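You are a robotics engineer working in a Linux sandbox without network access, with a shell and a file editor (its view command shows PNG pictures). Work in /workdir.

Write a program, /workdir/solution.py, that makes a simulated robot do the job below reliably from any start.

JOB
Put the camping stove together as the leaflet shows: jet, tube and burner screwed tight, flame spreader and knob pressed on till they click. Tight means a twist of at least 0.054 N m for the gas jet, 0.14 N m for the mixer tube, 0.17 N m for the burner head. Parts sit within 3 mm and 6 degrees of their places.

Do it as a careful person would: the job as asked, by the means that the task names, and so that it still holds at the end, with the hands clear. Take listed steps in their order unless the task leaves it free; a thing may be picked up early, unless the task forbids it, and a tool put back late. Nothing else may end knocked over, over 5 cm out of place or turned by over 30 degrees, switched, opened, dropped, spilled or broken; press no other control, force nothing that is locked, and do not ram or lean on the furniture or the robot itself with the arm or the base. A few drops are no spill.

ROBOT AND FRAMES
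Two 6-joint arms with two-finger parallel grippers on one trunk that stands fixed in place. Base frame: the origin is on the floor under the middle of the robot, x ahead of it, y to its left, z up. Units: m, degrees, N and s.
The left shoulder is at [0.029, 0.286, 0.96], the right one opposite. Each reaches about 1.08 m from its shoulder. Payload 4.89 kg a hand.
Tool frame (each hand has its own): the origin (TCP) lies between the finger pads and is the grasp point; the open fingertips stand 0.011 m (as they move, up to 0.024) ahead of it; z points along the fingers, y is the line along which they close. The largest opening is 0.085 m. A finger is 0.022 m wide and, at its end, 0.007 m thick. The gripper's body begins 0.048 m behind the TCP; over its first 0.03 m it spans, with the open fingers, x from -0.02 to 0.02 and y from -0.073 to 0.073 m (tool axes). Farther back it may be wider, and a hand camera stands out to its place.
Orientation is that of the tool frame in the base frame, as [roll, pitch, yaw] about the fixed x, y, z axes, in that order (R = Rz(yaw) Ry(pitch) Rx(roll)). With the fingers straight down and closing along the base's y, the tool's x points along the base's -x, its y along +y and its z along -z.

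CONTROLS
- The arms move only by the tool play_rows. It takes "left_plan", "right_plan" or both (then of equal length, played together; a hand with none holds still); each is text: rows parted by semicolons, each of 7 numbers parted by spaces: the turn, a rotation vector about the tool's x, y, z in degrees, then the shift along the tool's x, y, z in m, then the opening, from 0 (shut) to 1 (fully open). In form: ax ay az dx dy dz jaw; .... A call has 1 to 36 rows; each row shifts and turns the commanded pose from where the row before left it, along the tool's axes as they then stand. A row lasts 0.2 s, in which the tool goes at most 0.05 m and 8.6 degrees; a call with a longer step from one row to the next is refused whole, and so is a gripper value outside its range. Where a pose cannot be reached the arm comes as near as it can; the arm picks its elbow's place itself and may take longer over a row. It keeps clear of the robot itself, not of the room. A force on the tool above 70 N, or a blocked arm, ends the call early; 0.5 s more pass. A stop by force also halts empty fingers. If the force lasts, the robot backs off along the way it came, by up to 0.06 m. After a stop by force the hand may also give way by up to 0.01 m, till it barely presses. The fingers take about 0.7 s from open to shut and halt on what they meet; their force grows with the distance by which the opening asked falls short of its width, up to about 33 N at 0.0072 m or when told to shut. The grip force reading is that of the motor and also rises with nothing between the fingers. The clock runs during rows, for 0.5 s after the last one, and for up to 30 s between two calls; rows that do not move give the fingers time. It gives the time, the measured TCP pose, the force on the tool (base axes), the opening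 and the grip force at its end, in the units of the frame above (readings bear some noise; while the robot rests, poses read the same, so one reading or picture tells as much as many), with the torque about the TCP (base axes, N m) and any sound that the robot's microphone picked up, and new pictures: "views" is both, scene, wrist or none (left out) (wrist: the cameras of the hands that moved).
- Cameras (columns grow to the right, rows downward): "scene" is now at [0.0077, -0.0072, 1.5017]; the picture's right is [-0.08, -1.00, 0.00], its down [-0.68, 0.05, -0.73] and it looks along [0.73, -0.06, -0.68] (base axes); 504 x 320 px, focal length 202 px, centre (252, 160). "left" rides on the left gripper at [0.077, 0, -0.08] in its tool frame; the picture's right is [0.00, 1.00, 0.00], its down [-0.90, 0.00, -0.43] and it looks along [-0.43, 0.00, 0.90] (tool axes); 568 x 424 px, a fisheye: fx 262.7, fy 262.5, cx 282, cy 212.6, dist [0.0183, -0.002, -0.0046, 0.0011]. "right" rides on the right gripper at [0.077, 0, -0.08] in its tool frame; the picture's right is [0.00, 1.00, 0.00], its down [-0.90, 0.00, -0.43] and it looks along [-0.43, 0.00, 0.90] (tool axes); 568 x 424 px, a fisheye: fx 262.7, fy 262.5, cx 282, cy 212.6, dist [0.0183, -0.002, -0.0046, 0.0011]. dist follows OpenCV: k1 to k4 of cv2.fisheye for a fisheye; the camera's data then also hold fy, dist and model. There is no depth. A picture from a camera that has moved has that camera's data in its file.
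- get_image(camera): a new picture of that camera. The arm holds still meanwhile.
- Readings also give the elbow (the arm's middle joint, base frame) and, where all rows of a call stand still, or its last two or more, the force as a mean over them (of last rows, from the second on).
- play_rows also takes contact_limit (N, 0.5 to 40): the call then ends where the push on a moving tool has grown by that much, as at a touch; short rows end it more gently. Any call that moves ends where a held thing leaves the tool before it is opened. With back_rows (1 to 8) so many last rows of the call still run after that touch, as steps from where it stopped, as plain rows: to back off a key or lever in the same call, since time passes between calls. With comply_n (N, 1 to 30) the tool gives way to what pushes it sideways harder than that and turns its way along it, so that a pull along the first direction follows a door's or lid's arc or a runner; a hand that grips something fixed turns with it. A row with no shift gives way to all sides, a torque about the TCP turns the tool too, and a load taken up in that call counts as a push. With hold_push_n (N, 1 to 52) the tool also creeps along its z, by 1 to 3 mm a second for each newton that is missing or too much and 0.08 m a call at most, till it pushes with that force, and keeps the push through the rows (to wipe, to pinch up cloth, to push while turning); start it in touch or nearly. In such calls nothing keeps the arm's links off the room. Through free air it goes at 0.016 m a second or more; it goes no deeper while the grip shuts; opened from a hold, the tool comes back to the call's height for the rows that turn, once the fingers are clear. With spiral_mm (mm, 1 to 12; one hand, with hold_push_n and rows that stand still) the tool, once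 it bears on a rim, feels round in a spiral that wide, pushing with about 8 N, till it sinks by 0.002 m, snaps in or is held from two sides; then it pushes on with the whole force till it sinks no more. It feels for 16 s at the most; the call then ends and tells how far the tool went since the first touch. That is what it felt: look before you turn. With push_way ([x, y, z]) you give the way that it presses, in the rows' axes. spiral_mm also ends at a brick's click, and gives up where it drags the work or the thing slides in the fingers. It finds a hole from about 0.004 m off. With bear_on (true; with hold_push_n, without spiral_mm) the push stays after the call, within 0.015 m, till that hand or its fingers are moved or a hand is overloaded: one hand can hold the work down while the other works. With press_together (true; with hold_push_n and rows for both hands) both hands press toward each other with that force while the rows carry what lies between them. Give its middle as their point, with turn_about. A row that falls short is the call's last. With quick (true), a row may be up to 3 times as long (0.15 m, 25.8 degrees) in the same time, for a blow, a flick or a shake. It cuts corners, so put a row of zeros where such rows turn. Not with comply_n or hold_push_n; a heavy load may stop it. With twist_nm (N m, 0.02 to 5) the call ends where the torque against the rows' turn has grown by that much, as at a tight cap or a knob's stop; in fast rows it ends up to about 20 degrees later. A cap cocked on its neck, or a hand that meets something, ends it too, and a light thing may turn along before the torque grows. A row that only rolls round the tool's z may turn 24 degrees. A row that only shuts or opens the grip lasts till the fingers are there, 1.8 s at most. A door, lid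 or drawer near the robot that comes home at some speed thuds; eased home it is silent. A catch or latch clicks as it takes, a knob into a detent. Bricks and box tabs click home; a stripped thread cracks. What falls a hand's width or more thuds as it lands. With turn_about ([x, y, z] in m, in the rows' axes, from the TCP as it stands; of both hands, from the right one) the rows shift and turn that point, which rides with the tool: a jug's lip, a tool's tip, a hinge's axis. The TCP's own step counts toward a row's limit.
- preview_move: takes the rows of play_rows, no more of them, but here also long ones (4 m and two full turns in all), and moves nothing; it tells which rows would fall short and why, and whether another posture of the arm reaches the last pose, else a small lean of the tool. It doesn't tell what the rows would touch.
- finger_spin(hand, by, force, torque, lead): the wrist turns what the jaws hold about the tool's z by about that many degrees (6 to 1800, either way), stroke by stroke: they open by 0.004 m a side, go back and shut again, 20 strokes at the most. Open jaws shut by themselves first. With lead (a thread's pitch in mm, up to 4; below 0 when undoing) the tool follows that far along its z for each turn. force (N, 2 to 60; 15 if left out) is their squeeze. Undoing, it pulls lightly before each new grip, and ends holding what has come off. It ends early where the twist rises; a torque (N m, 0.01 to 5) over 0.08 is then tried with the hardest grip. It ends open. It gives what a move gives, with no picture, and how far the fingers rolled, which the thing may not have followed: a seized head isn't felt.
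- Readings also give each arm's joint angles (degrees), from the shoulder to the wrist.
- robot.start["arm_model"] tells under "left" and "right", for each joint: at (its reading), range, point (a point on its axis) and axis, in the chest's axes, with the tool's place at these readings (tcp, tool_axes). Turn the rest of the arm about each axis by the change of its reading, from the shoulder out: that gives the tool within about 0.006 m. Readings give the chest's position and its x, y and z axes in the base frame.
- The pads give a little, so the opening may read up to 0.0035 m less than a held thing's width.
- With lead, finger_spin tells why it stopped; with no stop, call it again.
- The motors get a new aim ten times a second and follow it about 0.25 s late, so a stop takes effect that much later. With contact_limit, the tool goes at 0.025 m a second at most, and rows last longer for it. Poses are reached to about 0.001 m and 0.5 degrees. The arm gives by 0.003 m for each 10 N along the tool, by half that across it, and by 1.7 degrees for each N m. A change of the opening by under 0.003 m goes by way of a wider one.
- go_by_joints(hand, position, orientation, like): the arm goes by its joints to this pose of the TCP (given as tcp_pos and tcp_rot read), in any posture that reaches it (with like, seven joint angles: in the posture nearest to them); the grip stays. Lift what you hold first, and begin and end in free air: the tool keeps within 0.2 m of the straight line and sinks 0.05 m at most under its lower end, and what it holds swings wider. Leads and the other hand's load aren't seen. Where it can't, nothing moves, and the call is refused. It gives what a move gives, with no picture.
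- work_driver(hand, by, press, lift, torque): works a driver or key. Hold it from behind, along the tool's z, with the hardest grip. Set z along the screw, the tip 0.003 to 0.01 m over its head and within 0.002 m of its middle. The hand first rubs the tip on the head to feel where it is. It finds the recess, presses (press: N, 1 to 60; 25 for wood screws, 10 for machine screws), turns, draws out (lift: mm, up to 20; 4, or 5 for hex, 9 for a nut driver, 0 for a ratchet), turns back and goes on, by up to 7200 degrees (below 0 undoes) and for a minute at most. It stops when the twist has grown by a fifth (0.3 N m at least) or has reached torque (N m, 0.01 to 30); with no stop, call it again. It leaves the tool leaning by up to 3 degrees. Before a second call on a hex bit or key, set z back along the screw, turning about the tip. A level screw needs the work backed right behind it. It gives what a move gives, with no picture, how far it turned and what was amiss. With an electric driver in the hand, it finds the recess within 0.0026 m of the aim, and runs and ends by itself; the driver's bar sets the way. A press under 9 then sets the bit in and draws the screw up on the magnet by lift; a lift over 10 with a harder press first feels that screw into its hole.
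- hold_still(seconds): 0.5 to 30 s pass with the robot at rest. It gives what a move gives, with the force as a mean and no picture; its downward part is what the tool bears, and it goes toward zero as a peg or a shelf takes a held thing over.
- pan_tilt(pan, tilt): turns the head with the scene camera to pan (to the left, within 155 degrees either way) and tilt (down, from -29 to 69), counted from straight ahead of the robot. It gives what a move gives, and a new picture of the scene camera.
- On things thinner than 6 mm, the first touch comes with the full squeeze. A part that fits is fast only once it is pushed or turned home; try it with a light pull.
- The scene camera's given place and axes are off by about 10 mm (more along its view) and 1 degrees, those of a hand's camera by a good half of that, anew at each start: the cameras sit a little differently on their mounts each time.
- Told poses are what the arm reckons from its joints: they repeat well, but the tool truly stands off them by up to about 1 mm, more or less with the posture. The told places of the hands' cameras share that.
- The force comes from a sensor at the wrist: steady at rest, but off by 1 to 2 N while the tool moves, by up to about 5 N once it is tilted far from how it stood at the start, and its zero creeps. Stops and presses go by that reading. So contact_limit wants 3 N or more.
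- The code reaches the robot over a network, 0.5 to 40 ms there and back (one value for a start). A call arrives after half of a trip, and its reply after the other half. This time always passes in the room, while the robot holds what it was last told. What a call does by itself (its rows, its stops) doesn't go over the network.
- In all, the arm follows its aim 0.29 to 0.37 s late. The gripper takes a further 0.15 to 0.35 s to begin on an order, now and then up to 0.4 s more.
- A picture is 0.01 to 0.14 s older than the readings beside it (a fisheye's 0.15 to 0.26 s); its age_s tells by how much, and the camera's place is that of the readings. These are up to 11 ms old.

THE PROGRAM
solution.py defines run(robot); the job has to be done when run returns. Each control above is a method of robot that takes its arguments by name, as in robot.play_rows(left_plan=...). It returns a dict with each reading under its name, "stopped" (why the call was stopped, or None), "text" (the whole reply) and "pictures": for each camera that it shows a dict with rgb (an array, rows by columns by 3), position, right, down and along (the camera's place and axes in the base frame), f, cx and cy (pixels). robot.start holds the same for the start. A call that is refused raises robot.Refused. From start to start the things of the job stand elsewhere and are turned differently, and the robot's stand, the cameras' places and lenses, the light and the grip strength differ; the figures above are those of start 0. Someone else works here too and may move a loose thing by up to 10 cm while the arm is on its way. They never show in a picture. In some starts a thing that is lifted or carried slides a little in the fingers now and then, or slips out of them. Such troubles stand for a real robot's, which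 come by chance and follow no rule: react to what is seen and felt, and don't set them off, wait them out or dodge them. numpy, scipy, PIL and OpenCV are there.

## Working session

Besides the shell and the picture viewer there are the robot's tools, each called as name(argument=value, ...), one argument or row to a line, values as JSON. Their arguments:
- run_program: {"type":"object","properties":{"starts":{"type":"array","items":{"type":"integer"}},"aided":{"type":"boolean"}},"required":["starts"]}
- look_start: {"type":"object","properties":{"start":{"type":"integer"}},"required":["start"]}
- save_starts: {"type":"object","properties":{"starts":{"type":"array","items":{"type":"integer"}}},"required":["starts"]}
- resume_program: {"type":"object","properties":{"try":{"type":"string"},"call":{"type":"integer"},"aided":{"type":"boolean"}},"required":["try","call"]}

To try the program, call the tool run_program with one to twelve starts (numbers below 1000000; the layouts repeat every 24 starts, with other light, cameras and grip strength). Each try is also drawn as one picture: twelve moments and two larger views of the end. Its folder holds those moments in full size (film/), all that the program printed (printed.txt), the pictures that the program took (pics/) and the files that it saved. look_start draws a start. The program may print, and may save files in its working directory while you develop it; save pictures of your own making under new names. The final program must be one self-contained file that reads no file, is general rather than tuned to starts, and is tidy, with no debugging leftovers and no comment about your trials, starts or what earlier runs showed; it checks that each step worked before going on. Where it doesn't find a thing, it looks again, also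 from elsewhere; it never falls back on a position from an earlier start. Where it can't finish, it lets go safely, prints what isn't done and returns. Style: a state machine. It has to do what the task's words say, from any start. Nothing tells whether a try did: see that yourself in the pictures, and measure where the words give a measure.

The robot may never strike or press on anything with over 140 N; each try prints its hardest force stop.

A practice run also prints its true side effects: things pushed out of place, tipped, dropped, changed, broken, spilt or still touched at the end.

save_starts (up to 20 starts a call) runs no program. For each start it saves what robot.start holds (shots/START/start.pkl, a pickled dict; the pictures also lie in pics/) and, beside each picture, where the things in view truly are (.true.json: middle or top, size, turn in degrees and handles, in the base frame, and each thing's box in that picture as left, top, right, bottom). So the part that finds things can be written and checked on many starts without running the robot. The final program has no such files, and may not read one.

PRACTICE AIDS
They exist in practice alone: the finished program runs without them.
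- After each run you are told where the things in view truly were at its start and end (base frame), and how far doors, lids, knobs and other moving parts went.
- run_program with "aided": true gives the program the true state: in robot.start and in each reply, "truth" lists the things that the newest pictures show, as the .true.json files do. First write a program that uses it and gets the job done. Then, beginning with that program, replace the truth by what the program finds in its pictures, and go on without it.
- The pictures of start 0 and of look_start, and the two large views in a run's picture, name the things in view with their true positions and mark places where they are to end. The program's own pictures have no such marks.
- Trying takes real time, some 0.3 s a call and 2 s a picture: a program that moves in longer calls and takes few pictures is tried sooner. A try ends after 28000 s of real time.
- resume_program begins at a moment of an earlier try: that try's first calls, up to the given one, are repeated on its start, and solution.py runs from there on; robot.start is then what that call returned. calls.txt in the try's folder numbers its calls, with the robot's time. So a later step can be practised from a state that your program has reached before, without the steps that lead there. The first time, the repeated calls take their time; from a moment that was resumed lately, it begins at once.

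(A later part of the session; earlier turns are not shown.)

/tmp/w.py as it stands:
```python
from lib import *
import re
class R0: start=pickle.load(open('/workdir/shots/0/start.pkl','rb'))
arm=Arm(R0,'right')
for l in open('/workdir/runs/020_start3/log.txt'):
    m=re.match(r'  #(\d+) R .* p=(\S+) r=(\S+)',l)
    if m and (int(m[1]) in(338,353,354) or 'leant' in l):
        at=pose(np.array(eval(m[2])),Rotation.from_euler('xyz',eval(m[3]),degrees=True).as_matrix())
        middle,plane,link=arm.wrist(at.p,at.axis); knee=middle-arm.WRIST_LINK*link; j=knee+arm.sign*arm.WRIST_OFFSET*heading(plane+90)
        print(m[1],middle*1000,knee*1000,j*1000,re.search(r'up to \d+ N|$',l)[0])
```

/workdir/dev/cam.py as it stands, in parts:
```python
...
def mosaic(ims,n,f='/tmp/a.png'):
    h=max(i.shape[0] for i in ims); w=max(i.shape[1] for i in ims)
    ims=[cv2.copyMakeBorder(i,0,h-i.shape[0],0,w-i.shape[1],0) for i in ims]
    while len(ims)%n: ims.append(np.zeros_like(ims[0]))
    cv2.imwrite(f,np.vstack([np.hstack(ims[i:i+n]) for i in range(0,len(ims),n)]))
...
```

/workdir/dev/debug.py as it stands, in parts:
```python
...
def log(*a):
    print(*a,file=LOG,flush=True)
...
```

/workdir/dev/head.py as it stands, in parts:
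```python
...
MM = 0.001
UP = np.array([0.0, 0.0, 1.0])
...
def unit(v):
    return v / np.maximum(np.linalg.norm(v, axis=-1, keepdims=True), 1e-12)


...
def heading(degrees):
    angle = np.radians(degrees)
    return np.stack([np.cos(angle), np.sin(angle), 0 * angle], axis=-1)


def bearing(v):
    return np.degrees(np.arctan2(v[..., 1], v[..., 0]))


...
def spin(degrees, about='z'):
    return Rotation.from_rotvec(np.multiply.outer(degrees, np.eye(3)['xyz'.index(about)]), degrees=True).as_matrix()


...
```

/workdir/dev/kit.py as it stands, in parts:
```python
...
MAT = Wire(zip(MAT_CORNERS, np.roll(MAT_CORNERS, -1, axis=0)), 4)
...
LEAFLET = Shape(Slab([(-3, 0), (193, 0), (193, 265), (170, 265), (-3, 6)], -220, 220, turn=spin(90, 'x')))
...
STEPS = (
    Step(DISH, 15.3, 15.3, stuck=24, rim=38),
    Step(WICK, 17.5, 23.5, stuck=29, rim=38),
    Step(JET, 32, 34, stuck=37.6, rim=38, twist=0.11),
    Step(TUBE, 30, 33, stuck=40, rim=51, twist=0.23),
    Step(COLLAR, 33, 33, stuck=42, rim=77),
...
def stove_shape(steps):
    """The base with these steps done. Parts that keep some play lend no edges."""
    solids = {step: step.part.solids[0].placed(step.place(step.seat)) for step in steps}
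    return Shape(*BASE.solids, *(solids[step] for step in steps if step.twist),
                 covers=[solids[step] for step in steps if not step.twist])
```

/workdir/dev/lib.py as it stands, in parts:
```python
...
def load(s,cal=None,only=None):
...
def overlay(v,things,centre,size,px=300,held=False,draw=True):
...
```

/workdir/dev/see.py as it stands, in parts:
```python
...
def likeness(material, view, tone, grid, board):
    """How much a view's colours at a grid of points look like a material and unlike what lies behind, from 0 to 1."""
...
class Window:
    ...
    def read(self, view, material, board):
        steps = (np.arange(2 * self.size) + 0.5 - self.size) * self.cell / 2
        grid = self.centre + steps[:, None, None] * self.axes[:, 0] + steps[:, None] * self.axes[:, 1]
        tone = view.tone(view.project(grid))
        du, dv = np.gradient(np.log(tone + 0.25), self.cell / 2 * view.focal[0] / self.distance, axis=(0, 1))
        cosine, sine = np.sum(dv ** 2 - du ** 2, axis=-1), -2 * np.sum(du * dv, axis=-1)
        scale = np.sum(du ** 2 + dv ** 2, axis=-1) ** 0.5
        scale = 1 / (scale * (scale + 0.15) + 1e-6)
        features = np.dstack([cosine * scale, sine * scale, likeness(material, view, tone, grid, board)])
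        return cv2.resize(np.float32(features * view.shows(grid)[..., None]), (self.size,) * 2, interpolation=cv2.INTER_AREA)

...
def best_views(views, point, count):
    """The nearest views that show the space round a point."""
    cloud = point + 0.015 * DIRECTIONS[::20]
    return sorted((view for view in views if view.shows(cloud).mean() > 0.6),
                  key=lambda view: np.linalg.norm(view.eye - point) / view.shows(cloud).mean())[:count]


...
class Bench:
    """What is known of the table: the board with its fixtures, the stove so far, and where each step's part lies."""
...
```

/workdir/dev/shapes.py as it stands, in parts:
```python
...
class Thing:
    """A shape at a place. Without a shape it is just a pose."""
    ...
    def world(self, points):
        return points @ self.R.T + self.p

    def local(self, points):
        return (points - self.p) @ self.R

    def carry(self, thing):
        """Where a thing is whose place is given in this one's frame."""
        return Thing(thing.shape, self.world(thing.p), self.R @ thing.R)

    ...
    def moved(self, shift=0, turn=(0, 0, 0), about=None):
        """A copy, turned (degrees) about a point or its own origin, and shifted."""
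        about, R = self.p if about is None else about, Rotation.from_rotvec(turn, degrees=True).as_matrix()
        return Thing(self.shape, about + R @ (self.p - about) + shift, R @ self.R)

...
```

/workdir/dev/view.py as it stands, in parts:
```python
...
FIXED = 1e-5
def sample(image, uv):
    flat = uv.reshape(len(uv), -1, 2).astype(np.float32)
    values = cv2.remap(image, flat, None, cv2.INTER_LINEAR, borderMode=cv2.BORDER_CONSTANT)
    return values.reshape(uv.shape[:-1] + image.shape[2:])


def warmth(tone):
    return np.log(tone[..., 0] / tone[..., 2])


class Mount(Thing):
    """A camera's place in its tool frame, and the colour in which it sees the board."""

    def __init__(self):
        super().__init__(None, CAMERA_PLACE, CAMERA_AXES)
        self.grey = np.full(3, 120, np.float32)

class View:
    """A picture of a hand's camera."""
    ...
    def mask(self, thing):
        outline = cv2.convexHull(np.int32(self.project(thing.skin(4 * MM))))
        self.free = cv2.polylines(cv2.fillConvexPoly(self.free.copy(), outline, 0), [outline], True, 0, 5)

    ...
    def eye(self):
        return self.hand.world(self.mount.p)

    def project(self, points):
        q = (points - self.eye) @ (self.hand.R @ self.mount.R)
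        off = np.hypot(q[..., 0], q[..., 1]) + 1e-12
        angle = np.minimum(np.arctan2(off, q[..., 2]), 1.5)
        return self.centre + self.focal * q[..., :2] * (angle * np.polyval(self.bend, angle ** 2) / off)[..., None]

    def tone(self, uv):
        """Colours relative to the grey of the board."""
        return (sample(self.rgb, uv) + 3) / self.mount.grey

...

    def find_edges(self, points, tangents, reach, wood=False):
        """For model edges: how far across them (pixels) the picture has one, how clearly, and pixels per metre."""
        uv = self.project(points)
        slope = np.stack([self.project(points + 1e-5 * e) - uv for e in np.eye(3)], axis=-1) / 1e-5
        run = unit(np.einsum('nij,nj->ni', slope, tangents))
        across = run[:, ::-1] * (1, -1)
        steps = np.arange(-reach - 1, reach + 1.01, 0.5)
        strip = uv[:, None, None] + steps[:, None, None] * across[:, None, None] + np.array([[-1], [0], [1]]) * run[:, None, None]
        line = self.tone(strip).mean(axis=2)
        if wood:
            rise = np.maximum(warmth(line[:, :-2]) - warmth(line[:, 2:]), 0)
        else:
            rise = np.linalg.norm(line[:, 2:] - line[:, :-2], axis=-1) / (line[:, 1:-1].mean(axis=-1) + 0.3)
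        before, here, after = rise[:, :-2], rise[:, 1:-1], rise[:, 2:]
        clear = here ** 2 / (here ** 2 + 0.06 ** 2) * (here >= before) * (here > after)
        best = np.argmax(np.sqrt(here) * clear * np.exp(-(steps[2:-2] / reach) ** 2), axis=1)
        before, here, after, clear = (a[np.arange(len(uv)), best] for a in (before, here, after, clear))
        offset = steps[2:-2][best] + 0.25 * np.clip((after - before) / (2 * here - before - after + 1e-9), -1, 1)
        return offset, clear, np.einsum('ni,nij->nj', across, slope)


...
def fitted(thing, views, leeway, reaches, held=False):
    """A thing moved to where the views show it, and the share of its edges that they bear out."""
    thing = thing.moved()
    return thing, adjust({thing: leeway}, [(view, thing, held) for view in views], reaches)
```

```bash
cd /workdir; awk '/^@choose.*mixer/{f=1} /^@choose.*collar/{f=0} f' runs/020_start7/log.txt | sed -E 's/hardest press.*//' | awk '/^@survey/{s=1;print;next} /^@/{s=0} !(s&&/^  #/)' | awk '/^@screw/{s=1;c=0} /^@check/{s=0} {if(!s||c++<8||/stopped/)print}' | cut -c1-170 | head -120
```

```text
@choose #229 mixer tube left
  plan rough left c5.1 tilt 12/56 roll -5/-2 open 34/34 held [16.07  0.   32.33] to 0
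@inspect #229 mixer tube left
  #230 L 503.8 n14  p=0.9715,0.1454,0.8396 r=-170.6,-7.2,-69.4 F=0.3,0.4,1.3 Tz=0.0 w=0.0852  
  #231 L 505.3 n4  p=0.9715,0.1454,0.8396 r=-170.6,-7.2,-69.4 F=0.4,0.6,1.1 Tz=-0.01 w=0.0852  
  #233 L 507.8 n9  p=0.9718,0.1454,0.8395 r=-178.1,11.4,171.7 F=0.7,0.3,0.7 Tz=-0.02 w=0.0852  
  #235 L 510.4 n9  p=0.9716,0.1455,0.8395 r=169.2,-4.3,51.9 F=0.3,0.6,0.7 Tz=-0.02 w=0.0852  
  refit False [985.1  141.93 771.05] tilt 46 score 0.03 ([0.862, 0.089, 0.774], 0)
TROUBLE inspect the mixer tube is no longer where it was
@recover #236 mixer tube left
  #237 L 511.3 n1  p=0.9717,0.1452,0.8406 r=169.2,-4.3,51.9 F=0.6,0.9,0.9 Tz=-0.03 w=0.0852  
  #238 L 512.2 n1  p=0.9717,0.1452,0.8405 r=169.2,-4.2,51.9 F=0.2,0.7,0.9 Tz=-0.02 w=0.0852  
  #239 L 513.7 n4  p=0.9663,0.1497,0.8755 r=169.2,-4.3,51.9 F=0.2,0.2,0.3 Tz=-0.02 w=0.0852  
@survey #239 mixer tube left
  stove [838.59 -55.37 750.95] yaw 1.6 share 0.15 ([0.824, -0.051, 0.77], -90.0)
  found [824.7  -50.08 751.11] uard[891 172 759]t0 knob[ 853 -356  748]t0 llar[671  95 747]t0 head[754  88 765]t0 ader[699 -41 762]t0 tube[861  88 774]t0
  cpu 15
@choose #269 mixer tube right
  plan rough left c0.7 tilt 4/4 roll -0/5 open 34/34 held [ 1.6  -0.   40.41] to 0
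  #270 R 587.4 n26  p=0.5197,-0.45,0.9996 r=180.0,-0.2,159.6 F=0.5,-0.9,-0.5 Tz=0.0 w=0.0852  
@inspect #270 mixer tube left
  #271 L 593.9 n28  p=0.8622,0.0889,0.8435 r=-179.9,-0.1,46.4 F=0.9,0.4,0.3 Tz=0.02 w=0.0852  
  #272 L 595.3 n4  p=0.8622,0.0889,0.8436 r=-179.9,-0.1,46.4 F=0.2,0.1,0.3 Tz=0.01 w=0.0852  
  #274 L 597.9 n9  p=0.8621,0.0889,0.8435 r=-180.0,-0.1,166.4 F=0.7,0.5,-0.2 Tz=-0.01 w=0.0852  
  #276 L 600.4 n9  p=0.8621,0.0888,0.8435 r=179.9,0.0,-73.8 F=0.4,0.4,0.4 Tz=-0.01 w=0.0852  
  refit True [862.07  88.81 773.96] tilt 0 score 0.75 ([0.862, 0.089, 0.774], 0)
  plan left c0.4 tilt 4/4 roll -2/5 open 34/34 held [ 1.6   0.   40.41] to 0
@pick #277 mixer tube left
  #278 L 606.8 n21  p=0.8613,0.0891,0.8257 r=179.9,4.2,168.6 F=0.7,0.2,0.0 Tz=0.01 w=0.0345  
  still True 0.78 shown 1.00
  #280 L 608.1 n3  p=0.8614,0.089,0.8186 r=179.9,4.2,168.6 F=0.4,0.0,0.9 Tz=0.01 w=0.0345  
  #281 L 609.4 n3  p=0.8613,0.089,0.8186 r=179.9,4.2,168.6 F=0.6,0.4,0.7 Tz=0.0 w=0.0345  
  #282 L 610.6 n3  p=0.8602,0.089,0.8197 r=179.9,4.2,168.6 F=0.5,0.0,0.5 Tz=-0.01 w=0.0345  
  #283 L 611.9 n3  p=0.8613,0.0893,0.8197 r=179.9,4.2,168.6 F=0.1,-0.1,0.8 Tz=0.0 w=0.0345  
  #284 L 614.0 n7 cont=7 p=0.8612,0.0898,0.7915 r=179.9,4.2,168.6 F=0.1,-0.4,0.6 Tz=0.01 w=0.0345  
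  #285 L 615.2 n1  p=0.8613,0.0899,0.7916 r=179.9,4.2,168.6 F=0.7,0.2,0.2 Tz=0.01 w=0.0216  
  #286 L 616.9 n5  p=0.861,0.0898,0.8263 r=179.9,4.2,168.6 F=0.5,0.3,-0.8 Tz=-0.02 w=0.0216  
@insert #286 mixer tube left
  #287 L 623.5 n29  p=0.8378,-0.0542,0.8545 r=-177.2,-3.3,-68.5 F=0.4,0.2,-0.2 Tz=0.02 w=0.022  
  #289 L 629.0 n23  p=0.8384,-0.0542,0.8528 r=179.7,4.3,151.5 F=0.4,0.1,0.0 Tz=0.01 w=0.022  
  in hand [0. 0. 0.] [0. 0. 0.]
  stove [838.65 -55.38 751.79] yaw 1.5 share 0.14 ([0.824, -0.051, 0.77], -90.0)
  #291 L 630.9 n3  p=0.8385,-0.0545,0.8445 r=179.7,4.3,151.5 F=0.2,0.3,0.2 Tz=-0.01 w=0.022  
  #292 L 632.1 n3  p=0.8375,-0.0545,0.8461 r=179.7,4.3,151.5 F=0.5,-0.2,-0.2 Tz=-0.01 w=0.022  
  #293 L 633.4 n3  p=0.8375,-0.0554,0.8459 r=179.7,4.3,151.5 F=0.2,0.4,-0.5 Tz=-0.01 w=0.022  
  #294 L 634.7 n3  p=0.8375,-0.0554,0.8467 r=179.7,4.3,151.5 F=0.1,0.1,-0.2 Tz=-0.01 w=0.022  
  #295 L 635.9 n6 cont=5 p=0.8375,-0.0554,0.8418 r=179.7,4.2,151.6 F=1.3,0.2,0.9 Tz=-0.02 w=0.022 stopped in row 3 (left hand): TOUCH 
  LOWER mixer tube offset [0. 0. 0.] miss [-0.19 -0.31 16.52] push [1.2 0.1 1.1]
  #296 L 636.7 n1  p=0.8376,-0.0555,0.8469 r=179.7,4.3,151.5 F=0.9,0.4,-0.6 Tz=-0.03 w=0.022  
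  #297 L 638.0 n3  p=0.8385,-0.0539,0.8465 r=-179.9,4.5,151.1 F=0.3,0.3,-0.4 Tz=-0.01 w=0.022  
  #298 L 639.3 n3  p=0.8386,-0.0551,0.8463 r=-179.8,4.5,151.1 F=0.2,-0.1,-0.4 Tz=0.0 w=0.022  
  #299 L 640.5 n3  p=0.8386,-0.0551,0.8464 r=-179.8,4.5,151.1 F=0.3,-0.2,-0.3 Tz=-0.01 w=0.022  
  #300 L 641.8 n3  p=0.8379,-0.0543,0.8461 r=-179.8,4.5,151.1 F=0.8,-0.1,0.0 Tz=0.0 w=0.022  
  #301 L 643.0 n6 cont=5 p=0.8379,-0.0543,0.8413 r=-179.8,4.5,151.1 F=0.4,0.3,-0.5 Tz=0.01 w=0.0216 stopped in row 3 (left hand): TOUCH 
  LOWER mixer tube offset [0.6  0.05 0.  ] miss [ 0.22  0.37 16.02] push [-0.4  0.4 -0.5]
  #302 L 643.9 n1  p=0.8377,-0.0542,0.8471 r=-179.8,4.5,151.1 F=0.5,0.2,-0.6 Tz=-0.02 w=0.0216  
  #303 L 645.1 n3  p=0.8389,-0.0552,0.8466 r=-180.0,3.8,151.6 F=0.8,-0.1,-0.3 Tz=-0.01 w=0.0216  
  #304 L 646.5 n6 cont=5 p=0.8393,-0.0553,0.8401 r=-180.0,3.8,151.6 F=0.7,0.0,0.1 Tz=0.0 w=0.0216 stopped in row 4 (left hand): TOUCH 
  LOWER mixer tube offset [0.9 0.  0. ] miss [ 1.26 -0.26 14.81] push [-0.1  0.1  0.4]
  #305 L 647.4 n1  p=0.8392,-0.0552,0.847 r=-180.0,3.9,151.6 F=0.2,0.3,-0.7 Tz=-0.02 w=0.0216  
  #306 L 648.7 n3  p=0.8363,-0.0548,0.8468 r=179.7,4.3,151.5 F=1.1,0.6,-0.1 Tz=-0.02 w=0.0216  
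  #307 L 649.9 n3  p=0.8363,-0.0548,0.8467 r=179.7,4.3,151.5 F=0.5,0.8,-0.1 Tz=-0.03 w=0.0216  
  #308 L 651.2 n3  p=0.8371,-0.0553,0.8464 r=179.7,4.3,151.5 F=0.7,0.9,-0.3 Tz=-0.02 w=0.0216  
  #309 L 652.5 n3  p=0.8371,-0.0553,0.8464 r=179.7,4.3,151.5 F=0.5,0.3,-0.4 Tz=-0.01 w=0.0216  
  #310 L 654.0 n6 cont=5 p=0.8371,-0.0547,0.8379 r=179.7,4.3,151.5 F=1.1,0.6,-0.6 Tz=-0.03 w=0.0216 stopped in row 5 (left hand): TOUCH 
  LOWER mixer tube offset [-0.9  0.   0. ] miss [-0.53  0.35 12.62] push [ 0.6  0.3 -0.2]
  #311 L 654.8 n1  p=0.8372,-0.0546,0.8388 r=179.7,4.3,151.5 F=1.0,0.7,-0.3 Tz=0.0 w=0.0216  
  #312 L 656.1 n1  p=0.8371,-0.0546,0.8389 r=179.7,4.3,151.5 F=1.2,0.3,0.1 Tz=-0.01 w=0.0335  
  #313 L 657.6 n4  p=0.837,-0.0548,0.874 r=179.7,4.3,151.5 F=0.7,0.0,-0.1 Tz=-0.02 w=0.0335  
@check #313 mixer tube left
  #314 L 662.0 n18  p=0.8318,-0.0511,0.8774 r=174.1,-1.9,37.6 F=0.8,0.3,0.7 Tz=-0.01 w=0.0852  
  #315 L 663.5 n4  p=0.8318,-0.0511,0.8774 r=174.1,-1.9,37.7 F=0.5,0.4,0.3 Tz=-0.01 w=0.0852  
  #317 L 666.0 n9  p=0.8319,-0.051,0.8776 r=-178.8,6.1,157.3 F=0.7,0.6,0.3 Tz=-0.04 w=0.0852  
  #319 L 668.5 n9  p=0.8321,-0.0512,0.8779 r=-175.3,-4.0,-82.9 F=0.5,-0.2,0.2 Tz=0.0 w=0.0852  
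  stove [838.27 -55.21 751.39] yaw 1.4 share 0.12 ([0.824, -0.051, 0.77], -90.0)
  seated True [[0.843, -0.057, 0.811], 39, [0.782, 0.84]]
@screw #320 mixer tube left
  strokes ('right', 0, -145, np.int64(300), np.float64(0.034))
  #321 L 675.7 n24  p=0.5198,0.4506,0.998 r=-179.7,-0.1,-159.3 F=1.0,-0.5,0.0 Tz=0.0 w=0.0852  
@check #321 mixer tube right
  #322 R 681.0 n22  p=0.8358,-0.0538,0.8781 r=-179.7,0.0,76.4 F=0.3,-1.8,0.5 Tz=0.0 w=0.0852  
  #323 R 682.5 n4  p=0.8358,-0.0539,0.8781 r=-179.7,0.0,76.4 F=0.4,-1.3,0.6 Tz=0.0 w=0.0852  
  #325 R 685.0 n9  p=0.8362,-0.0535,0.878 r=179.9,-0.3,-163.9 F=0.9,-1.1,0.4 Tz=0.0 w=0.0852  
  #327 R 687.6 n9  p=0.8363,-0.0534,0.8781 r=-179.9,0.2,-43.9 F=1.2,-1.1,0.0 Tz=0.0 w=0.0852  
  stove [838.21 -55.29 750.8 ] yaw 1.1 share 0.12 ([0.824, -0.051, 0.77], -90.0)
  seated True [[0.843, -0.057, 0.811], 39, [0.782, 0.84]]
@screw #328 mixer tube right
  strokes ('right', 0, -155, np.int64(300), np.float64(0.034))
  #329 R 691.8 n9  p=0.8389,-0.0554,0.8567 r=-179.8,-0.2,-8.9 F=0.6,-0.1,0.3 Tz=0.01 w=0.0341  
  #330 R 693.1 n3  p=0.8388,-0.0551,0.8526 r=-179.8,-0.2,-8.9 F=0.7,-0.5,0.6 Tz=0.01 w=0.0341  
  #331 R 694.4 n3  p=0.8388,-0.0551,0.8526 r=-179.8,-0.2,-8.9 F=0.7,-0.7,0.6 Tz=0.0 w=0.0341  
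  #332 R 695.6 n3  p=0.8375,-0.0552,0.8516 r=-179.8,-0.2,-8.9 F=0.6,-0.6,0.1 Tz=0.0 w=0.0341  
  #333 R 696.9 n3  p=0.8387,-0.0549,0.8526 r=-179.8,-0.2,-8.9 F=1.1,-0.5,-0.4 Tz=-0.01 w=0.0341  
  #334 R 699.0 n7 cont=7 p=0.8386,-0.0551,0.8244 r=-179.8,-0.2,-8.9 F=0.1,-0.6,0.5 Tz=0.01 w=0.0341  
  #336 R 703.6 n36 twis=0.08 hold=4 p=0.8366,-0.0575,0.8246 r=179.6,-0.3,-67.1 F=0.2,0.0,-0.4 Tz=0.0 w=0.0216 stopped in row 8 (right hand): the torque grew by the amount
  #353 R 725.3 n24 twis=0.08 hold=4 p=0.8339,-0.0544,0.8208 r=179.3,-0.2,-117.0 F=3.8,-1.5,1.2 Tz=-0.04 w=0.0212 stopped in row 2 (right hand): the torque grew by the amo
@check #373 mixer tube right
  #374 R 755.4 n19  p=0.8388,-0.0555,0.8784 r=-179.8,-0.2,76.2 F=1.0,-0.4,0.3 Tz=-0.01 w=0.0852  
  #375 R 756.9 n4  p=0.8388,-0.0555,0.8784 r=-179.8,-0.2,76.2 F=0.9,-0.5,0.0 Tz=-0.01 w=0.0852  
  #377 R 759.4 n9  p=0.839,-0.0554,0.8789 r=180.0,-0.2,-163.9 F=0.1,-0.9,0.0 Tz=-0.01 w=0.0852  
  #379 R 762.0 n9  p=0.8388,-0.0556,0.8786 r=179.9,0.4,-43.8 F=1.1,-1.2,0.0 Tz=-0.01 w=0.0852  
  stove [837.9  -55.19 750.9 ] yaw 1.4 share 0.10 ([0.84, -0.043, 0.77], -93.0)
  seated True [[0.769, -0.091, 0.762], 96, [0.743, 0.782]]
```

```bash
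cd /workdir/dev; export PYTHONPATH=/workdir/dev; python /tmp/w.py; for s in 0 1 11; do grep -E 'LOWER gas|refit' ../runs/020_start$s/log.txt | grep -B1 LOWER | cut -c1-120; grep -A3 '^@check.*jet' ../runs/020_start$s/log.txt | grep -v '  #' | head -1;  awk '/^@insert.*jet/{f=1} /^@screw/{f=0} f' ../runs/020_start$s/log.txt | grep -E 'stove|seated|^@'; done; awk '/^@pick.*jet/{f=1} /^@check/{f=0} f' ../runs/020_start11/log.txt | cut -c1-140 | head -40
```

```text
  refit True [963.44 157.33 749.67] tilt 0 score 1.07 ([0.963, 0.158, 0.749], 0)
  LOWER gas jet offset [0. 0. 0.] miss [-0.61 -0.28  0.99] push [0.3 0.1 1.4]
  LOWER gas jet offset [0.9 0.  0. ] miss [ 0.49 -0.58  1.09] push [ 0.4 -0.1  1. ]
  LOWER gas jet offset [-0.9  0.   0. ] miss [ 0.72 -0.18  1.09] push [ 0.  -0.5  1.2]
  LOWER gas jet offset [0.  0.9 0. ] miss [-0.1   1.01  0.97] push [ 0.2 -0.4  1.4]
  LOWER gas jet offset [-0.  -0.9  0. ] miss [-0.16 -0.7   3.77] push [-0.1  0.6  1.3]
  LOWER gas jet offset [1.7 0.  0. ] miss [1.19 0.42 0.49] push [ 0.   0.2 -4.1]
@check #157 gas jet left
@insert #115 gas jet left
  stove [ 830.23 -100.6   752.04] yaw 0.0 share 0.31 ([0.824, -0.1, 0.77], -90.0)
@check #157 gas jet left
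  stove [ 831.87 -100.31  751.94] yaw -0.2 share 0.38 ([0.825, -0.1, 0.77], -90.0)
  seated True [[0.831, -0.1, 0.795], 0, [0.785, 0.804]]
  refit True [711.07 238.79 749.13] tilt 0 score 1.10 ([0.711, 0.239, 0.749], 0)
  LOWER gas jet offset [0. 0. 0.] miss [ 0.01 -0.15  1.08] push [ 0.7 -0.3  0.4]
  LOWER gas jet offset [0.9 0.  0. ] miss [0.76 0.33 0.98] push [0.4 1.3 1.8]
  LOWER gas jet offset [1.08 0.57 0.  ] miss [1.33 0.58 1.18] push [-0.4  0.3  1.2]
  LOWER gas jet offset [-0.9  0.   0. ] miss [-0.4   0.29  2.48] push [-0.7 -0.4 -0.6]
  LOWER gas jet offset [0.  0.9 0. ] miss [0.6  0.19 0.48] push [0.3 0.9 1.8]
  LOWER gas jet offset [-0.  -0.9  0. ] miss [-0.1  -0.61  0.38] push [0.1 0.4 1.1]
@check #150 gas jet left
@insert #118 gas jet left
  stove [829.55 -50.3  751.5 ] yaw -0.3 share 0.36 ([0.824, -0.05, 0.77], -90.0)
@check #150 gas jet left
  stove [829.12 -51.11 751.57] yaw -0.2 share 0.39 ([0.823, -0.051, 0.77], -90.0)
  seated True [[0.829, -0.051, 0.795], 0, [0.785, 0.804]]
  refit True [748.15 180.66 749.05] tilt 0 score 1.11 ([0.748, 0.181, 0.749], 0)
  LOWER gas jet offset [0. 0. 0.] miss [0.26 0.22 1.3 ] push [-0.1  0.1  0.3]
  LOWER gas jet offset [0.9 0.  0. ] miss [0.86 0.07 1.2 ] push [-0.3  0.5  2.2]
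  LOWER gas jet offset [-0.9  0.   0. ] miss [-0.13  0.24  1.3 ] push [-0.7  0.2  1. ]
  LOWER gas jet offset [0.  0.9 0. ] miss [0.13 0.81 1.2 ] push [0.8 0.9 1.2]
  LOWER gas jet offset [0.4  1.35 0.  ] miss [1.04 1.65 1.1 ] push [0.7 0.1 1.7]
  LOWER gas jet offset [-0.  -0.9  0. ] miss [-0.16 -0.65  4.7 ] push [0.2 0.4 1.1]
  LOWER gas jet offset [1.7 0.  0. ] miss [ 2.13  0.22 -0.58] push [-0.1  0.   1.5]
@check #156 gas jet right
@insert #113 gas jet right
  stove [ 830.33 -101.54  750.1 ] yaw 1.7 share 0.20 ([0.824, -0.1, 0.77], -90.0)
  stove [ 830.44 -101.05  751.78] yaw 1.7 share 0.20 ([0.826, -0.1, 0.77], -89.0)
@check #156 gas jet right
  stove [ 832.45 -100.9   751.84] yaw 0.2 share 0.43 ([0.827, -0.101, 0.77], -90.0)
  seated True [[0.833, -0.1, 0.795], 0, [0.785, 0.804]]
@pick #107 gas jet right
  #108 R 226.1 n22  p=0.7478,0.1808,0.8075 r=180.0,0.0,-143.1 F=-0.3,0.3,0.2 Tz=0.0 w=0.0252  
  still True 0.87 shown 1.00
  #110 R 227.5 n3  p=0.7481,0.1806,0.8007 r=180.0,0.0,-143.1 F=-0.3,0.1,0.8 Tz=0.01 w=0.0252  
  #111 R 229.7 n7 cont=7 p=0.7481,0.1809,0.7724 r=180.0,0.0,-143.1 F=0.1,-0.2,0.6 Tz=0.02 w=0.0252  
  #112 R 231.7 n1  p=0.7481,0.1809,0.7725 r=180.0,0.1,-143.1 F=-0.2,0.1,0.6 Tz=0.02 w=0.012  
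  #113 R 233.4 n5  p=0.7481,0.1812,0.8076 r=180.0,0.1,-143.1 F=0.1,0.4,0.1 Tz=-0.01 w=0.012  
@insert #113 gas jet right
  #114 R 239.1 n24  p=0.8309,-0.1027,0.8339 r=180.0,0.1,-28.5 F=-0.2,0.3,0.2 Tz=0.0 w=0.012  
  #116 R 244.6 n23  p=0.8308,-0.1026,0.8343 r=-179.9,0.2,-168.2 F=0.0,0.0,0.4 Tz=-0.01 w=0.012  
  in hand [0. 0. 0.] [0. 0. 0.]
  stove [ 830.33 -101.54  750.1 ] yaw 1.7 share 0.20 ([0.824, -0.1, 0.77], -90.0)
  #118 R 246.5 n3  p=0.8301,-0.1017,0.8245 r=-179.9,0.2,-168.2 F=-0.1,-0.2,0.4 Tz=0.0 w=0.012  
  #119 R 247.8 n3  p=0.8301,-0.1016,0.8235 r=-179.9,0.2,-168.2 F=-0.1,0.0,0.6 Tz=0.0 w=0.012  
  #120 R 249.2 n3  p=0.8301,-0.1016,0.8236 r=-179.9,0.2,-168.2 F=-0.4,0.0,0.5 Tz=0.0 w=0.012  
  #121 R 250.5 n3  p=0.8308,-0.1015,0.8242 r=-179.9,0.2,-168.2 F=-0.3,0.2,0.2 Tz=-0.02 w=0.012  
  #122 R 251.8 n3 cont=5 p=0.8306,-0.1012,0.8181 r=-179.9,0.2,-168.2 F=-0.4,0.3,0.5 Tz=-0.02 w=0.012 stopped in row 3 (right hand): TOUCH 
  LOWER gas jet offset [0. 0. 0.] miss [0.26 0.22 1.3 ] push [-0.1  0.1  0.3]
  #123 R 252.8 n1  p=0.8308,-0.1011,0.8234 r=-179.9,0.2,-168.2 F=0.1,0.5,-0.4 Tz=-0.03 w=0.012  
  #124 R 254.1 n3  p=0.8314,-0.1015,0.8237 r=179.9,-0.3,-168.7 F=0.0,0.1,-0.3 Tz=-0.02 w=0.012  
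  #125 R 255.4 n3 cont=5 p=0.8315,-0.1014,0.818 r=179.9,-0.3,-168.7 F=-0.3,0.6,1.9 Tz=-0.01 w=0.012 stopped in row 3 (right hand): TOUCH 
  LOWER gas jet offset [0.9 0.  0. ] miss [0.86 0.07 1.2 ] push [-0.3  0.5  2.2]
  #126 R 256.3 n1  p=0.8317,-0.1013,0.8244 r=179.9,-0.3,-168.7 F=-0.1,0.0,0.0 Tz=0.01 w=0.012  
  #127 R 257.6 n3  p=0.8296,-0.1015,0.8236 r=-179.9,0.2,-168.1 F=0.4,0.1,0.0 Tz=0.0 w=0.012  
  #128 R 259.0 n3 cont=5 p=0.8301,-0.1012,0.8181 r=-179.9,0.4,-168.2 F=-0.3,0.3,1.0 Tz=0.01 w=0.012 stopped in row 3 (right hand): TOUCH 
  LOWER gas jet offset [-0.9  0.   0. ] miss [-0.13  0.24  1.3 ] push [-0.7  0.2  1. ]
  #129 R 259.9 n1  p=0.8296,-0.1013,0.8244 r=-179.9,0.5,-168.1 F=0.3,0.3,0.1 Tz=-0.01 w=0.012  
  #130 R 261.2 n3  p=0.8297,-0.1013,0.823 r=-180.0,0.0,-168.2 F=-0.1,0.1,0.3 Tz=-0.03 w=0.012  
  #131 R 262.5 n3  p=0.8297,-0.1003,0.8239 r=-180.0,0.0,-168.2 F=0.1,-0.1,-0.3 Tz=-0.01 w=0.012  
  #132 R 263.9 n3  p=0.8309,-0.1004,0.8238 r=-180.0,0.0,-168.2 F=0.1,0.0,0.0 Tz=-0.02 w=0.012  
  #133 R 265.2 n3  p=0.8309,-0.1004,0.8238 r=-180.0,0.0,-168.2 F=-0.1,0.0,0.0 Tz=-0.02 w=0.012  
  #134 R 266.5 n3 cont=5 p=0.8306,-0.1007,0.818 r=179.9,0.0,-168.2 F=0.7,0.9,1.2 Tz=0.0 w=0.012 stopped in row 3 (right hand): TOUCH 
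  LOWER gas jet offset [0.  0.9 0. ] miss [0.13 0.81 1.2 ] push [0.8 0.9 1.2]
  #135 R 267.4 n1  p=0.831,-0.1005,0.8246 r=-180.0,0.0,-168.2 F=-0.2,0.0,0.1 Tz=-0.01 w=0.012  
  #136 R 268.8 n3  p=0.8306,-0.0994,0.8238 r=-180.0,0.0,-168.2 F=-0.3,-0.5,0.3 Tz=-0.01 w=0.012  
  #137 R 270.1 n3  p=0.8307,-0.1004,0.8239 r=-180.0,0.0,-168.2 F=-0.2,-0.1,-0.1 Tz=0.0 w=0.012  
  #138 R 271.4 n3  p=0.8307,-0.1004,0.8239 r=-180.0,0.0,-168.2 F=-0.4,-0.1,0.0 Tz=0.0 w=0.012  
  #139 R 272.7 n3  p=0.8315,-0.1,0.823 r=-180.0,0.0,-168.2 F=-0.2,0.1,0.1 Tz=0.0 w=0.012  
  #140 R 274.0 n3 cont=5 p=0.8315,-0.0998,0.8179 r=-180.0,0.0,-168.2 F=0.5,0.2,1.8 Tz=-0.02 w=0.012 stopped in row 3 (right hand): TOUCH 
  LOWER gas jet offset [0.4  1.35 0.  ] miss [1.04 1.65 1.1 ] push [0.7 0.1 1.7]Traceback (most recent call last):
  File "/tmp/w.py", line 1, in <module>
    from lib import *
  File "/workdir/dev/lib.py", line 3, in <module>
    exec(compile(open(f'/workdir/dev/{_f}.py').read(),_f+'.py','exec'))
    ~~~~^^^^^^^^^^^^^^^^^^^^^^^^^^^^^^^^^^^^^^^^^^^^^^^^^^^^^^^^^^^^^^^
  File "head.py", line 6, in <module>
    import cv2
ModuleNotFoundError: No module named 'cv2'
```

```bash
cd /workdir/dev; cp /tmp/w.py w.py; python w.py; python - <<'E'
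import json,glob,pickle
s=pickle.load(open('/workdir/runs/020_start3/views.pkl','rb'))
print(s['truth'][0])
for k in range(26):
    for f in glob.glob(f'/workdir/shots/{k}/pics/*.true.json'):
        d=json.load(open(f)); d=d if isinstance(d,list) else next(v for v in d.values() if isinstance(v,list))
        for t in d:
            if t['name'] in('door',) and k<4: print(k,t)
E
```

```text
338 [ 795.16 -225.84 1065.3 ] [ 695.29 -233.93 1065.47] [ 706.12 -367.5  1065.47] 
345 [ 802.91 -418.68  972.63] [ 706.78 -401.22  994.86] [ 682.84 -533.06  994.86] up to 17 N
347 [ 803.05 -418.38  967.63] [ 706.88 -400.96  989.73] [ 682.99 -532.81  989.73] up to 41 N
348 [ 803.15 -418.57  966.33] [ 707.02 -401.13  988.61] [ 683.11 -532.98  988.61] up to 52 N
349 [ 803.25 -418.65  966.03] [ 707.16 -401.21  988.48] [ 683.23 -533.06  988.48] up to 58 N
350 [ 804.27 -407.31  964.85] [ 707.66 -391.32  986.09] [ 685.77 -523.52  986.09] up to 74 N
353 [ 802.07 -407.11 1000.95] [ 705.47 -391.1  1022.21] [ 683.55 -523.29 1022.21] 
354 [ 520.31 -450.25 1241.9 ] [ 426.54 -414.91 1241.72] [ 379.29 -540.31 1241.72] 
391 [ 809.76 -417.67  975.21] [ 714.21 -400.61 1000.08] [ 690.66 -532.53 1000.08] up to 21 N
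392 [ 809.34 -417.49  976.73] [ 713.71 -400.43 1001.29] [ 690.17 -532.35 1001.29] up to 6 N
394 [ 810.34 -417.49 1012.13] [ 714.7  -400.45 1036.67] [ 691.2  -532.38 1036.67] up to 7 N
395 [ 798.72 -418.58 1023.42] [ 703.02 -401.11 1047.4 ] [ 678.95 -532.93 1047.4 ] up to 24 N
396 [ 798.33 -418.7  1024.12] [ 702.59 -401.2  1047.97] [ 678.49 -533.02 1047.97] up to 5 N
398 [ 798.23 -418.7  1059.42] [ 702.5  -401.2  1083.27] [ 678.39 -533.01 1083.27] up to 4 N
399 [ 779.99 -420.29 1072.63] [ 684.14 -402.08 1095.49] [ 659.14 -533.73 1095.49] up to 43 N
400 [ 779.49 -420.29 1072.43] [ 683.65 -402.07 1095.3 ] [ 658.63 -533.71 1095.3 ] up to 10 N
401 [ 779.14 -419.89 1072.37] [ 683.35 -401.73 1095.47] [ 658.39 -533.39 1095.47] up to 10 N
402 [ 777.41 -420.33 1107.85] [ 681.64 -402.07 1130.97] [ 656.54 -533.69 1130.97] up to 25 N
403 [ 764.01 -423.59 1118.26] [ 668.19 -404.49 1140.47] [ 642.   -535.91 1140.47] up to 35 N
404 [ 763.46 -423.94 1117.9 ] [ 667.63 -404.78 1139.99] [ 641.35 -536.18 1139.99] up to 8 N
406 [ 760.28 -423.93 1153.46] [ 664.45 -404.68 1175.52] [ 638.06 -536.06 1175.52] up to 9 N
407 [ 520.1 -450.6 1242.9] [ 426.37 -415.18 1242.9 ] [ 379.   -540.53 1242.9 ] up to 10 N
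444 [ 815.95 -406.28  967.28] [ 721.59 -391.04  997.34] [ 700.23 -523.32  997.34] up to 96 N
448 [ 774.45 -420.87 1045.57] [ 679.51 -402.61 1071.9 ] [ 654.21 -534.2  1071.9 ] up to 17 N
452 [ 521.29 -450.7  1241.7 ] [ 427.53 -415.35 1242.05] [ 380.26 -540.73 1242.05] up to 15 N
{'name': 'pot support', 'centre': [0.932, -0.061, 0.805], 'size': [0.044, 0.003, 0.108], 'yaw': 180.0, 'tilt': 1, 'foot_top_z': [0.751, 0.86]}
```

```bash
cd /workdir/dev
cat > rec.py <<'E'
from lib import *
def records(run,s):
    out=[]
    with open(f'/workdir/runs/{run:03d}_start{s}/views.pkl','rb') as f:
        while True:
            try: out.append(pickle.load(f))
            except EOFError: break
    last={r['hand']:r for r in out if r['board']}
    for r in out:
        r['run']=(run,s)
        if not r['board'] and r['hand'] in last: r['mount'],r['grey']=last[r['hand']]['mount'],last[r['hand']]['grey']
    return out
def view(r):
    m=Mount(); m.p,m.R=r['mount']; m.grey=r['grey']; c=dict(r['pic']); c['rgb']=cv2.imdecode(c['png'],1)
    v=View(c,r['tcp'],r['width'],m); v.truth={t['name']:t for t in r['truth'] or []}; v.r=r; return v
def groups(R,*states):
    G=[]
    for r in R:
        if G and G[-1][-1]['state']==r['state'] and G[-1][-1]['step']==r['step'] and (r['state']=='survey' and len(G[-1])<12 or r['n']-G[-1][-1]['n']<=3 and len(G[-1])<3): G[-1].append(r)
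        else: G.append([r])
    return [g for g in G if not states or g[0]['state'] in states]
def bench_at(r):
    b=Bench(Thing(MAT,*r['board']),Thing(LEAFLET,*r['leaflet'])); b.done=STEPS[:r['step']]
    b.stove=r['stove'] and Thing(stove_shape(b.done),*r['stove']); b.loose={STEPS[k]:Thing(STEPS[k].part,*t) for k,t in r['loose'].items()}; return b
def held_of(r): return r['held'] and Thing(STEPS[r['step']].part,*r['held'])
def true_stove(V):
    for v in V:
        t=v.truth.get('stove base')
        if t: return np.array(t['centre'][:2])+.006*heading(t['yaw']+90)[:2],t['yaw']+90
RUNS=[(19,19)]+[(20,s) for s in(0,1,3,7,11,16)]
E
cat > s1.py <<'E'
from rec import *
# stove fit: single start vs many
for run,s in RUNS:
    line=[]
    for g in groups(records(run,s),'insert','check'):
        V=[view(r) for r in g]; b=bench_at(g[0]); T=true_stove(V)
        if g[0]['held']:
            for v in V: v.mask(v.hand.carry(held_of(g[0])))
        b.stove.p[2]=b.board.p[2]
        L=[0.003,0.003,0.0004,FIXED,FIXED,0.05]
        f,sh=fitted(b.stove,V,L,(6,4,3,2,2))
        fs=[fitted(b.stove.moved(d*MM,UP*a),V,L,(3,2,2)) for d,a in [(np.zeros(3),0),(np.zeros(3),2),(np.zeros(3),-2)]+[(2*heading(w),0) for w in(0,90,180,270)]]
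        f2,sh2=max(fs,key=lambda x:x[1])
        if sh2>sh+.02 or sh<.27: print(s,g[0]['n'],g[0]['state'],g[0]['step'],g[0]['hand'][0],'%.2f'%sh,f.p*1000,'%.1f'%bearing(f.R[:,0]),'| %.2f'%sh2,f2.p*1000,'%.1f'%bearing(f2.R[:,0]),'|',T and (T[0]*1000,T[1]),flush=True)
E
export OMP_NUM_THREADS=1 OPENBLAS_NUM_THREADS=1; time python s1.py
```

```text
7 288 insert 3 l 0.14 [838.65 -55.38 751.79] 1.5 | 0.14 [838.63 -55.37 751.77] 1.5 | (array([830., -51.]), 0.0)
7 316 check 3 l 0.12 [838.27 -55.21 751.39] 1.4 | 0.13 [838.2  -54.95 750.81] -0.4 | (array([830., -51.]), 0.0)
7 324 check 3 r 0.12 [838.21 -55.29 750.8 ] 1.1 | 0.13 [838.24 -52.75 751.23] 1.7 | (array([830., -51.]), 0.0)
7 376 check 3 r 0.10 [837.9  -55.19 750.9 ] 1.4 | 0.11 [840.45 -55.25 750.94] 1.1 | (array([845.99, -43.31]), -3.0)
7 399 insert 4 r 0.11 [837.76 -54.55 751.15] 1.3 | 0.11 [837.71 -53.36 751.31] 1.6 | (array([845.99, -43.31]), -3.0)
7 414 check 4 r 0.10 [837.72 -54.23 751.11] 1.6 | 0.11 [840.04 -54.56 751.24] 1.1 | (array([845.99, -43.31]), -3.0)
7 434 insert 5 l 0.11 [836.74 -54.37 750.86] 1.5 | 0.11 [836.16 -54.4  751.07] 1.6 | (array([845.99, -43.31]), -3.0)
7 444 check 5 l 0.10 [836.67 -53.72 750.73] 2.0 | 0.11 [836.95 -53.9  751.55] -0.3 | (array([845.99, -43.31]), -3.0)
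7 467 insert 6 r 0.11 [836.12 -53.77 751.04] 2.0 | 0.12 [836.86 -52.03 751.1 ] 1.8 | (array([845.99, -43.31]), -3.0)
7 480 check 6 r 0.10 [836.   -53.63 751.29] 2.7 | 0.12 [836.19 -53.6  751.43] -0.0 | (array([845.99, -43.31]), -3.0)
11 49 insert 0 r 0.17 [ 830.29 -101.79  750.71] 2.0 | 0.34 [ 830.15 -100.62  751.2 ] -0.2 | (array([ 830., -100.]), 0.0)
11 62 check 0 r 0.19 [ 830.11 -101.93  751.28] 1.9 | 0.38 [ 830.03 -100.35  751.4 ] -0.1 | (array([ 830., -100.]), 0.0)
11 83 insert 1 r 0.20 [ 830.6  -101.77  750.61] 2.0 | 0.38 [ 830.16 -100.73  751.52] -0.3 | (array([ 830., -100.]), 0.0)
11 96 check 1 r 0.18 [ 830.57 -102.23  750.61] 1.7 | 0.40 [ 830.05 -100.58  751.55] -0.2 | (array([ 830., -100.]), 0.0)
11 115 insert 2 r 0.20 [ 830.33 -101.54  750.1 ] 1.7 | 0.36 [ 830.28 -101.05  751.38] -0.4 | (array([ 830., -100.]), 0.0)
11 146 insert 2 r 0.19 [ 830.44 -101.05  751.78] 1.7 | 0.27 [830.82 -99.26 749.93] 1.2 | (array([832. , -99.9]), 1.0)
16 188 check 2 l 0.14 [829.68   0.33 750.58] -0.4 | 0.15 [829.51   0.14 750.57] -3.1 | (array([828.99,   0.58]), -4.0)
16 210 insert 3 l 0.16 [829.7    0.05 750.58] -0.9 | 0.24 [829.43   0.2  750.33] -3.5 | (array([828.99,   0.58]), -4.0)
16 223 check 3 l 0.13 [829.54   0.11 750.77] -1.4 | 0.32 [829.57   0.17 750.8 ] -4.3 | (array([829.99,   0.58]), -4.0)
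16 276 check 3 l 0.14 [829.63   0.09 750.68] -2.0 | 0.33 [829.71   0.05 750.7 ] -4.9 | (array([829.98,   0.48]), -5.0)
real	7m50.282s
user	7m45.908s
sys	0m1.565s
```

```bash
cd /workdir/dev; python - <<'E'
s=open('view.py').read()
s=s.replace('''def warmth(tone):
    return np.log(tone[..., 0] / tone[..., 2])
''','''def warmth(tone):
    return np.log(tone[..., 0] / tone[..., 2])


def grain(tone, pixels=1):
    """The edges in an image whose cells are so many pixels wide, as vectors at twice the angle of their run."""
    du, dv = np.gradient(np.log(tone + 0.25), pixels, axis=(0, 1))
    strength = np.sum(du ** 2 + dv ** 2, axis=-1, keepdims=True) ** 0.5
    return np.dstack([np.sum(dv ** 2 - du ** 2, axis=-1), -2 * np.sum(du * dv, axis=-1)]) / (strength * (strength + 0.15) + 1e-6)
''')
s=s.replace('''    def find_edges(self, points, tangents, reach, wood=False):
        """For model edges: how far across them (pixels) the picture has one, how clearly, and pixels per metre."""
        uv = self.project(points)
        slope = np.stack([self.project(points + 1e-5 * e) - uv for e in np.eye(3)], axis=-1) / 1e-5
        run = unit(np.einsum('nij,nj->ni', slope, tangents))
''','''    def trace(self, points, tangents):
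        """For model edges: their pixels, how these shift with them (per metre), and their run in the picture."""
        uv = self.project(points)
        slope = np.stack([self.project(points + 1e-5 * e) - uv for e in np.eye(3)], axis=-1) / 1e-5
        return uv, slope, unit(np.einsum('nij,nj->ni', slope, tangents))

    def find_edges(self, points, tangents, reach, wood=False):
        """For model edges: how far across them (pixels) the picture has one, how clearly, and pixels per metre."""
        uv, slope, run = self.trace(points, tangents)
''')
s+='''

def slid(thing, views, reach, turn):
    """A thing shifted over level ground, and turned there, to where most of its edges lie on those of the pictures."""
    moves = np.mgrid[-reach:reach:21j, -reach:reach:21j, -turn:turn:19j].reshape(3, -1)
    total = np.zeros(moves.shape[1])
    for view in views:
        points, tangents = thing.shape.edges(thing.local(view.eye), 3 * MM)
        uv, slope, run = view.trace(thing.world(points), tangents @ thing.R.T)
        slope[..., 2] = np.einsum('nij,nj->ni', slope, np.cross(np.radians(UP), points @ thing.R.T))
        edges = cv2.GaussianBlur(grain((view.rgb + 3) / view.mount.grey) * view.free[..., None], (0, 0), 0.8)
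        found = sample(edges, uv[:, None] + np.swapaxes(slope @ moves, 1, 2))
        twice = (run @ (1j, 1)) ** 2
        total += twice.real @ found[..., 0] + twice.imag @ found[..., 1]
    x, y, degrees = moves[:, total.argmax()]
    return thing.moved((x, y, 0), degrees * UP)
'''
open('view.py','w').write(s)
s=open('see.py').read()
a=s.index("        du, dv = np.gradient"); b=s.index("        return cv2.resize(np.float32(features * view.shows")
s=s[:a]+"        features = np.dstack([grain(tone, self.cell / 2 * view.focal[0] / self.distance), likeness(material, view, tone, grid, board)])\n"+s[b:]
open('see.py','w').write(s)
E
cat > s1.py <<'E'
from rec import *
rng=np.random.default_rng(0); SH=[];E=[];TT=[]
for run,s in RUNS[int(sys.argv[1])::2]:
    for g in groups(records(run,s),'insert','check','survey'):
        b=bench_at(g[0]) if g[0]['board'] else None
        if not b or not b.stove or (s==7 and g[0]['n']>370): continue
        V=[view(r) for r in g]; T=true_stove(V)
        if g[0]['held']:
            for v in V: v.mask(v.hand.carry(held_of(g[0])))
        if len(V)>3: V=best_views(V,b.stove.p+.02*UP,6)
        if not T: continue
        st=Thing(b.stove.shape,[*(T[0]+rng.uniform(-7,7,2)*MM),b.board.p[2]],spin(T[1]+rng.uniform(-6,6))); t0=time.time()
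        a=slid(st,V,.01,9); f,sh=fitted(a,V,[0.003,0.003,0.0004,FIXED,FIXED,0.05],(3,2,2)); TT.append(time.time()-t0)
        e=np.r_[(f.p[:2]-T[0])*1000,bearing(f.R[:,0])-T[1]]; SH.append(sh); E.append(e)
        if sh<.25 or np.abs(e).max()>1.5: print(s,g[0]['n'],g[0]['state'],g[0]['step'],g[0]['hand'][0],'%.2f'%sh,e,a.p*1000,f.p*1000,flush=True)
print(len(SH),np.percentile(SH,[0,5,50]),np.mean(E,0),np.std(E,0),np.mean(TT))
E
export OMP_NUM_THREADS=1 OPENBLAS_NUM_THREADS=1; time (python s1.py 0 > /tmp/o0 2>&1 & python s1.py 1 > /tmp/o1 2>&1; wait); cat /tmp/o0 /tmp/o1
```

```text
93 [0.28 0.29 0.37] [-0.17 -0.3  -0.05] [0.36 0.53 0.28] 1.076631207619944
75 [0.31 0.34 0.41] [ 0.37 -0.38 -0.05] [0.47 0.3  0.23] 1.1074162451426188
real	1m45.176s
user	2m40.322s
sys	0m26.235s
```

```bash
cd /workdir/dev; cat > s2.py <<'E'
from rec import *
ims=[]
for run,s in [(20,7),(20,11)]:
    for g in groups(records(run,s),'insert')[:12]:
        V=[view(r) for r in g]; h=held_of(g[0])
        ims.append(overlay(V[-1],[h],h.middle if h.shape.round else h.world(np.array([.01,0,.08])),.075,px=210,held=True))
mosaic(ims[:18],6)
E
grep -n 'def mosaic' -A8 cam.py; python s2.py
```

```text
42:def mosaic(ims,n,f='/tmp/a.png'):
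43-    h=max(i.shape[0] for i in ims); w=max(i.shape[1] for i in ims)
44-    ims=[cv2.copyMakeBorder(i,0,h-i.shape[0],0,w-i.shape[1],0) for i in ims]
45-    while len(ims)%n: ims.append(np.zeros_like(ims[0]))
46-    cv2.imwrite(f,np.vstack([np.hstack(ims[i:i+n]) for i in range(0,len(ims),n)]))
47-def grid(m,res,w,h,step=0.01,col=(0,255,0)):
48-    m=m.copy(); o=m.copy()
49-    for k in range(-40,41):
50-        x=int((k*step+w/2)/res); y=int((k*step+h/2)/res)
```

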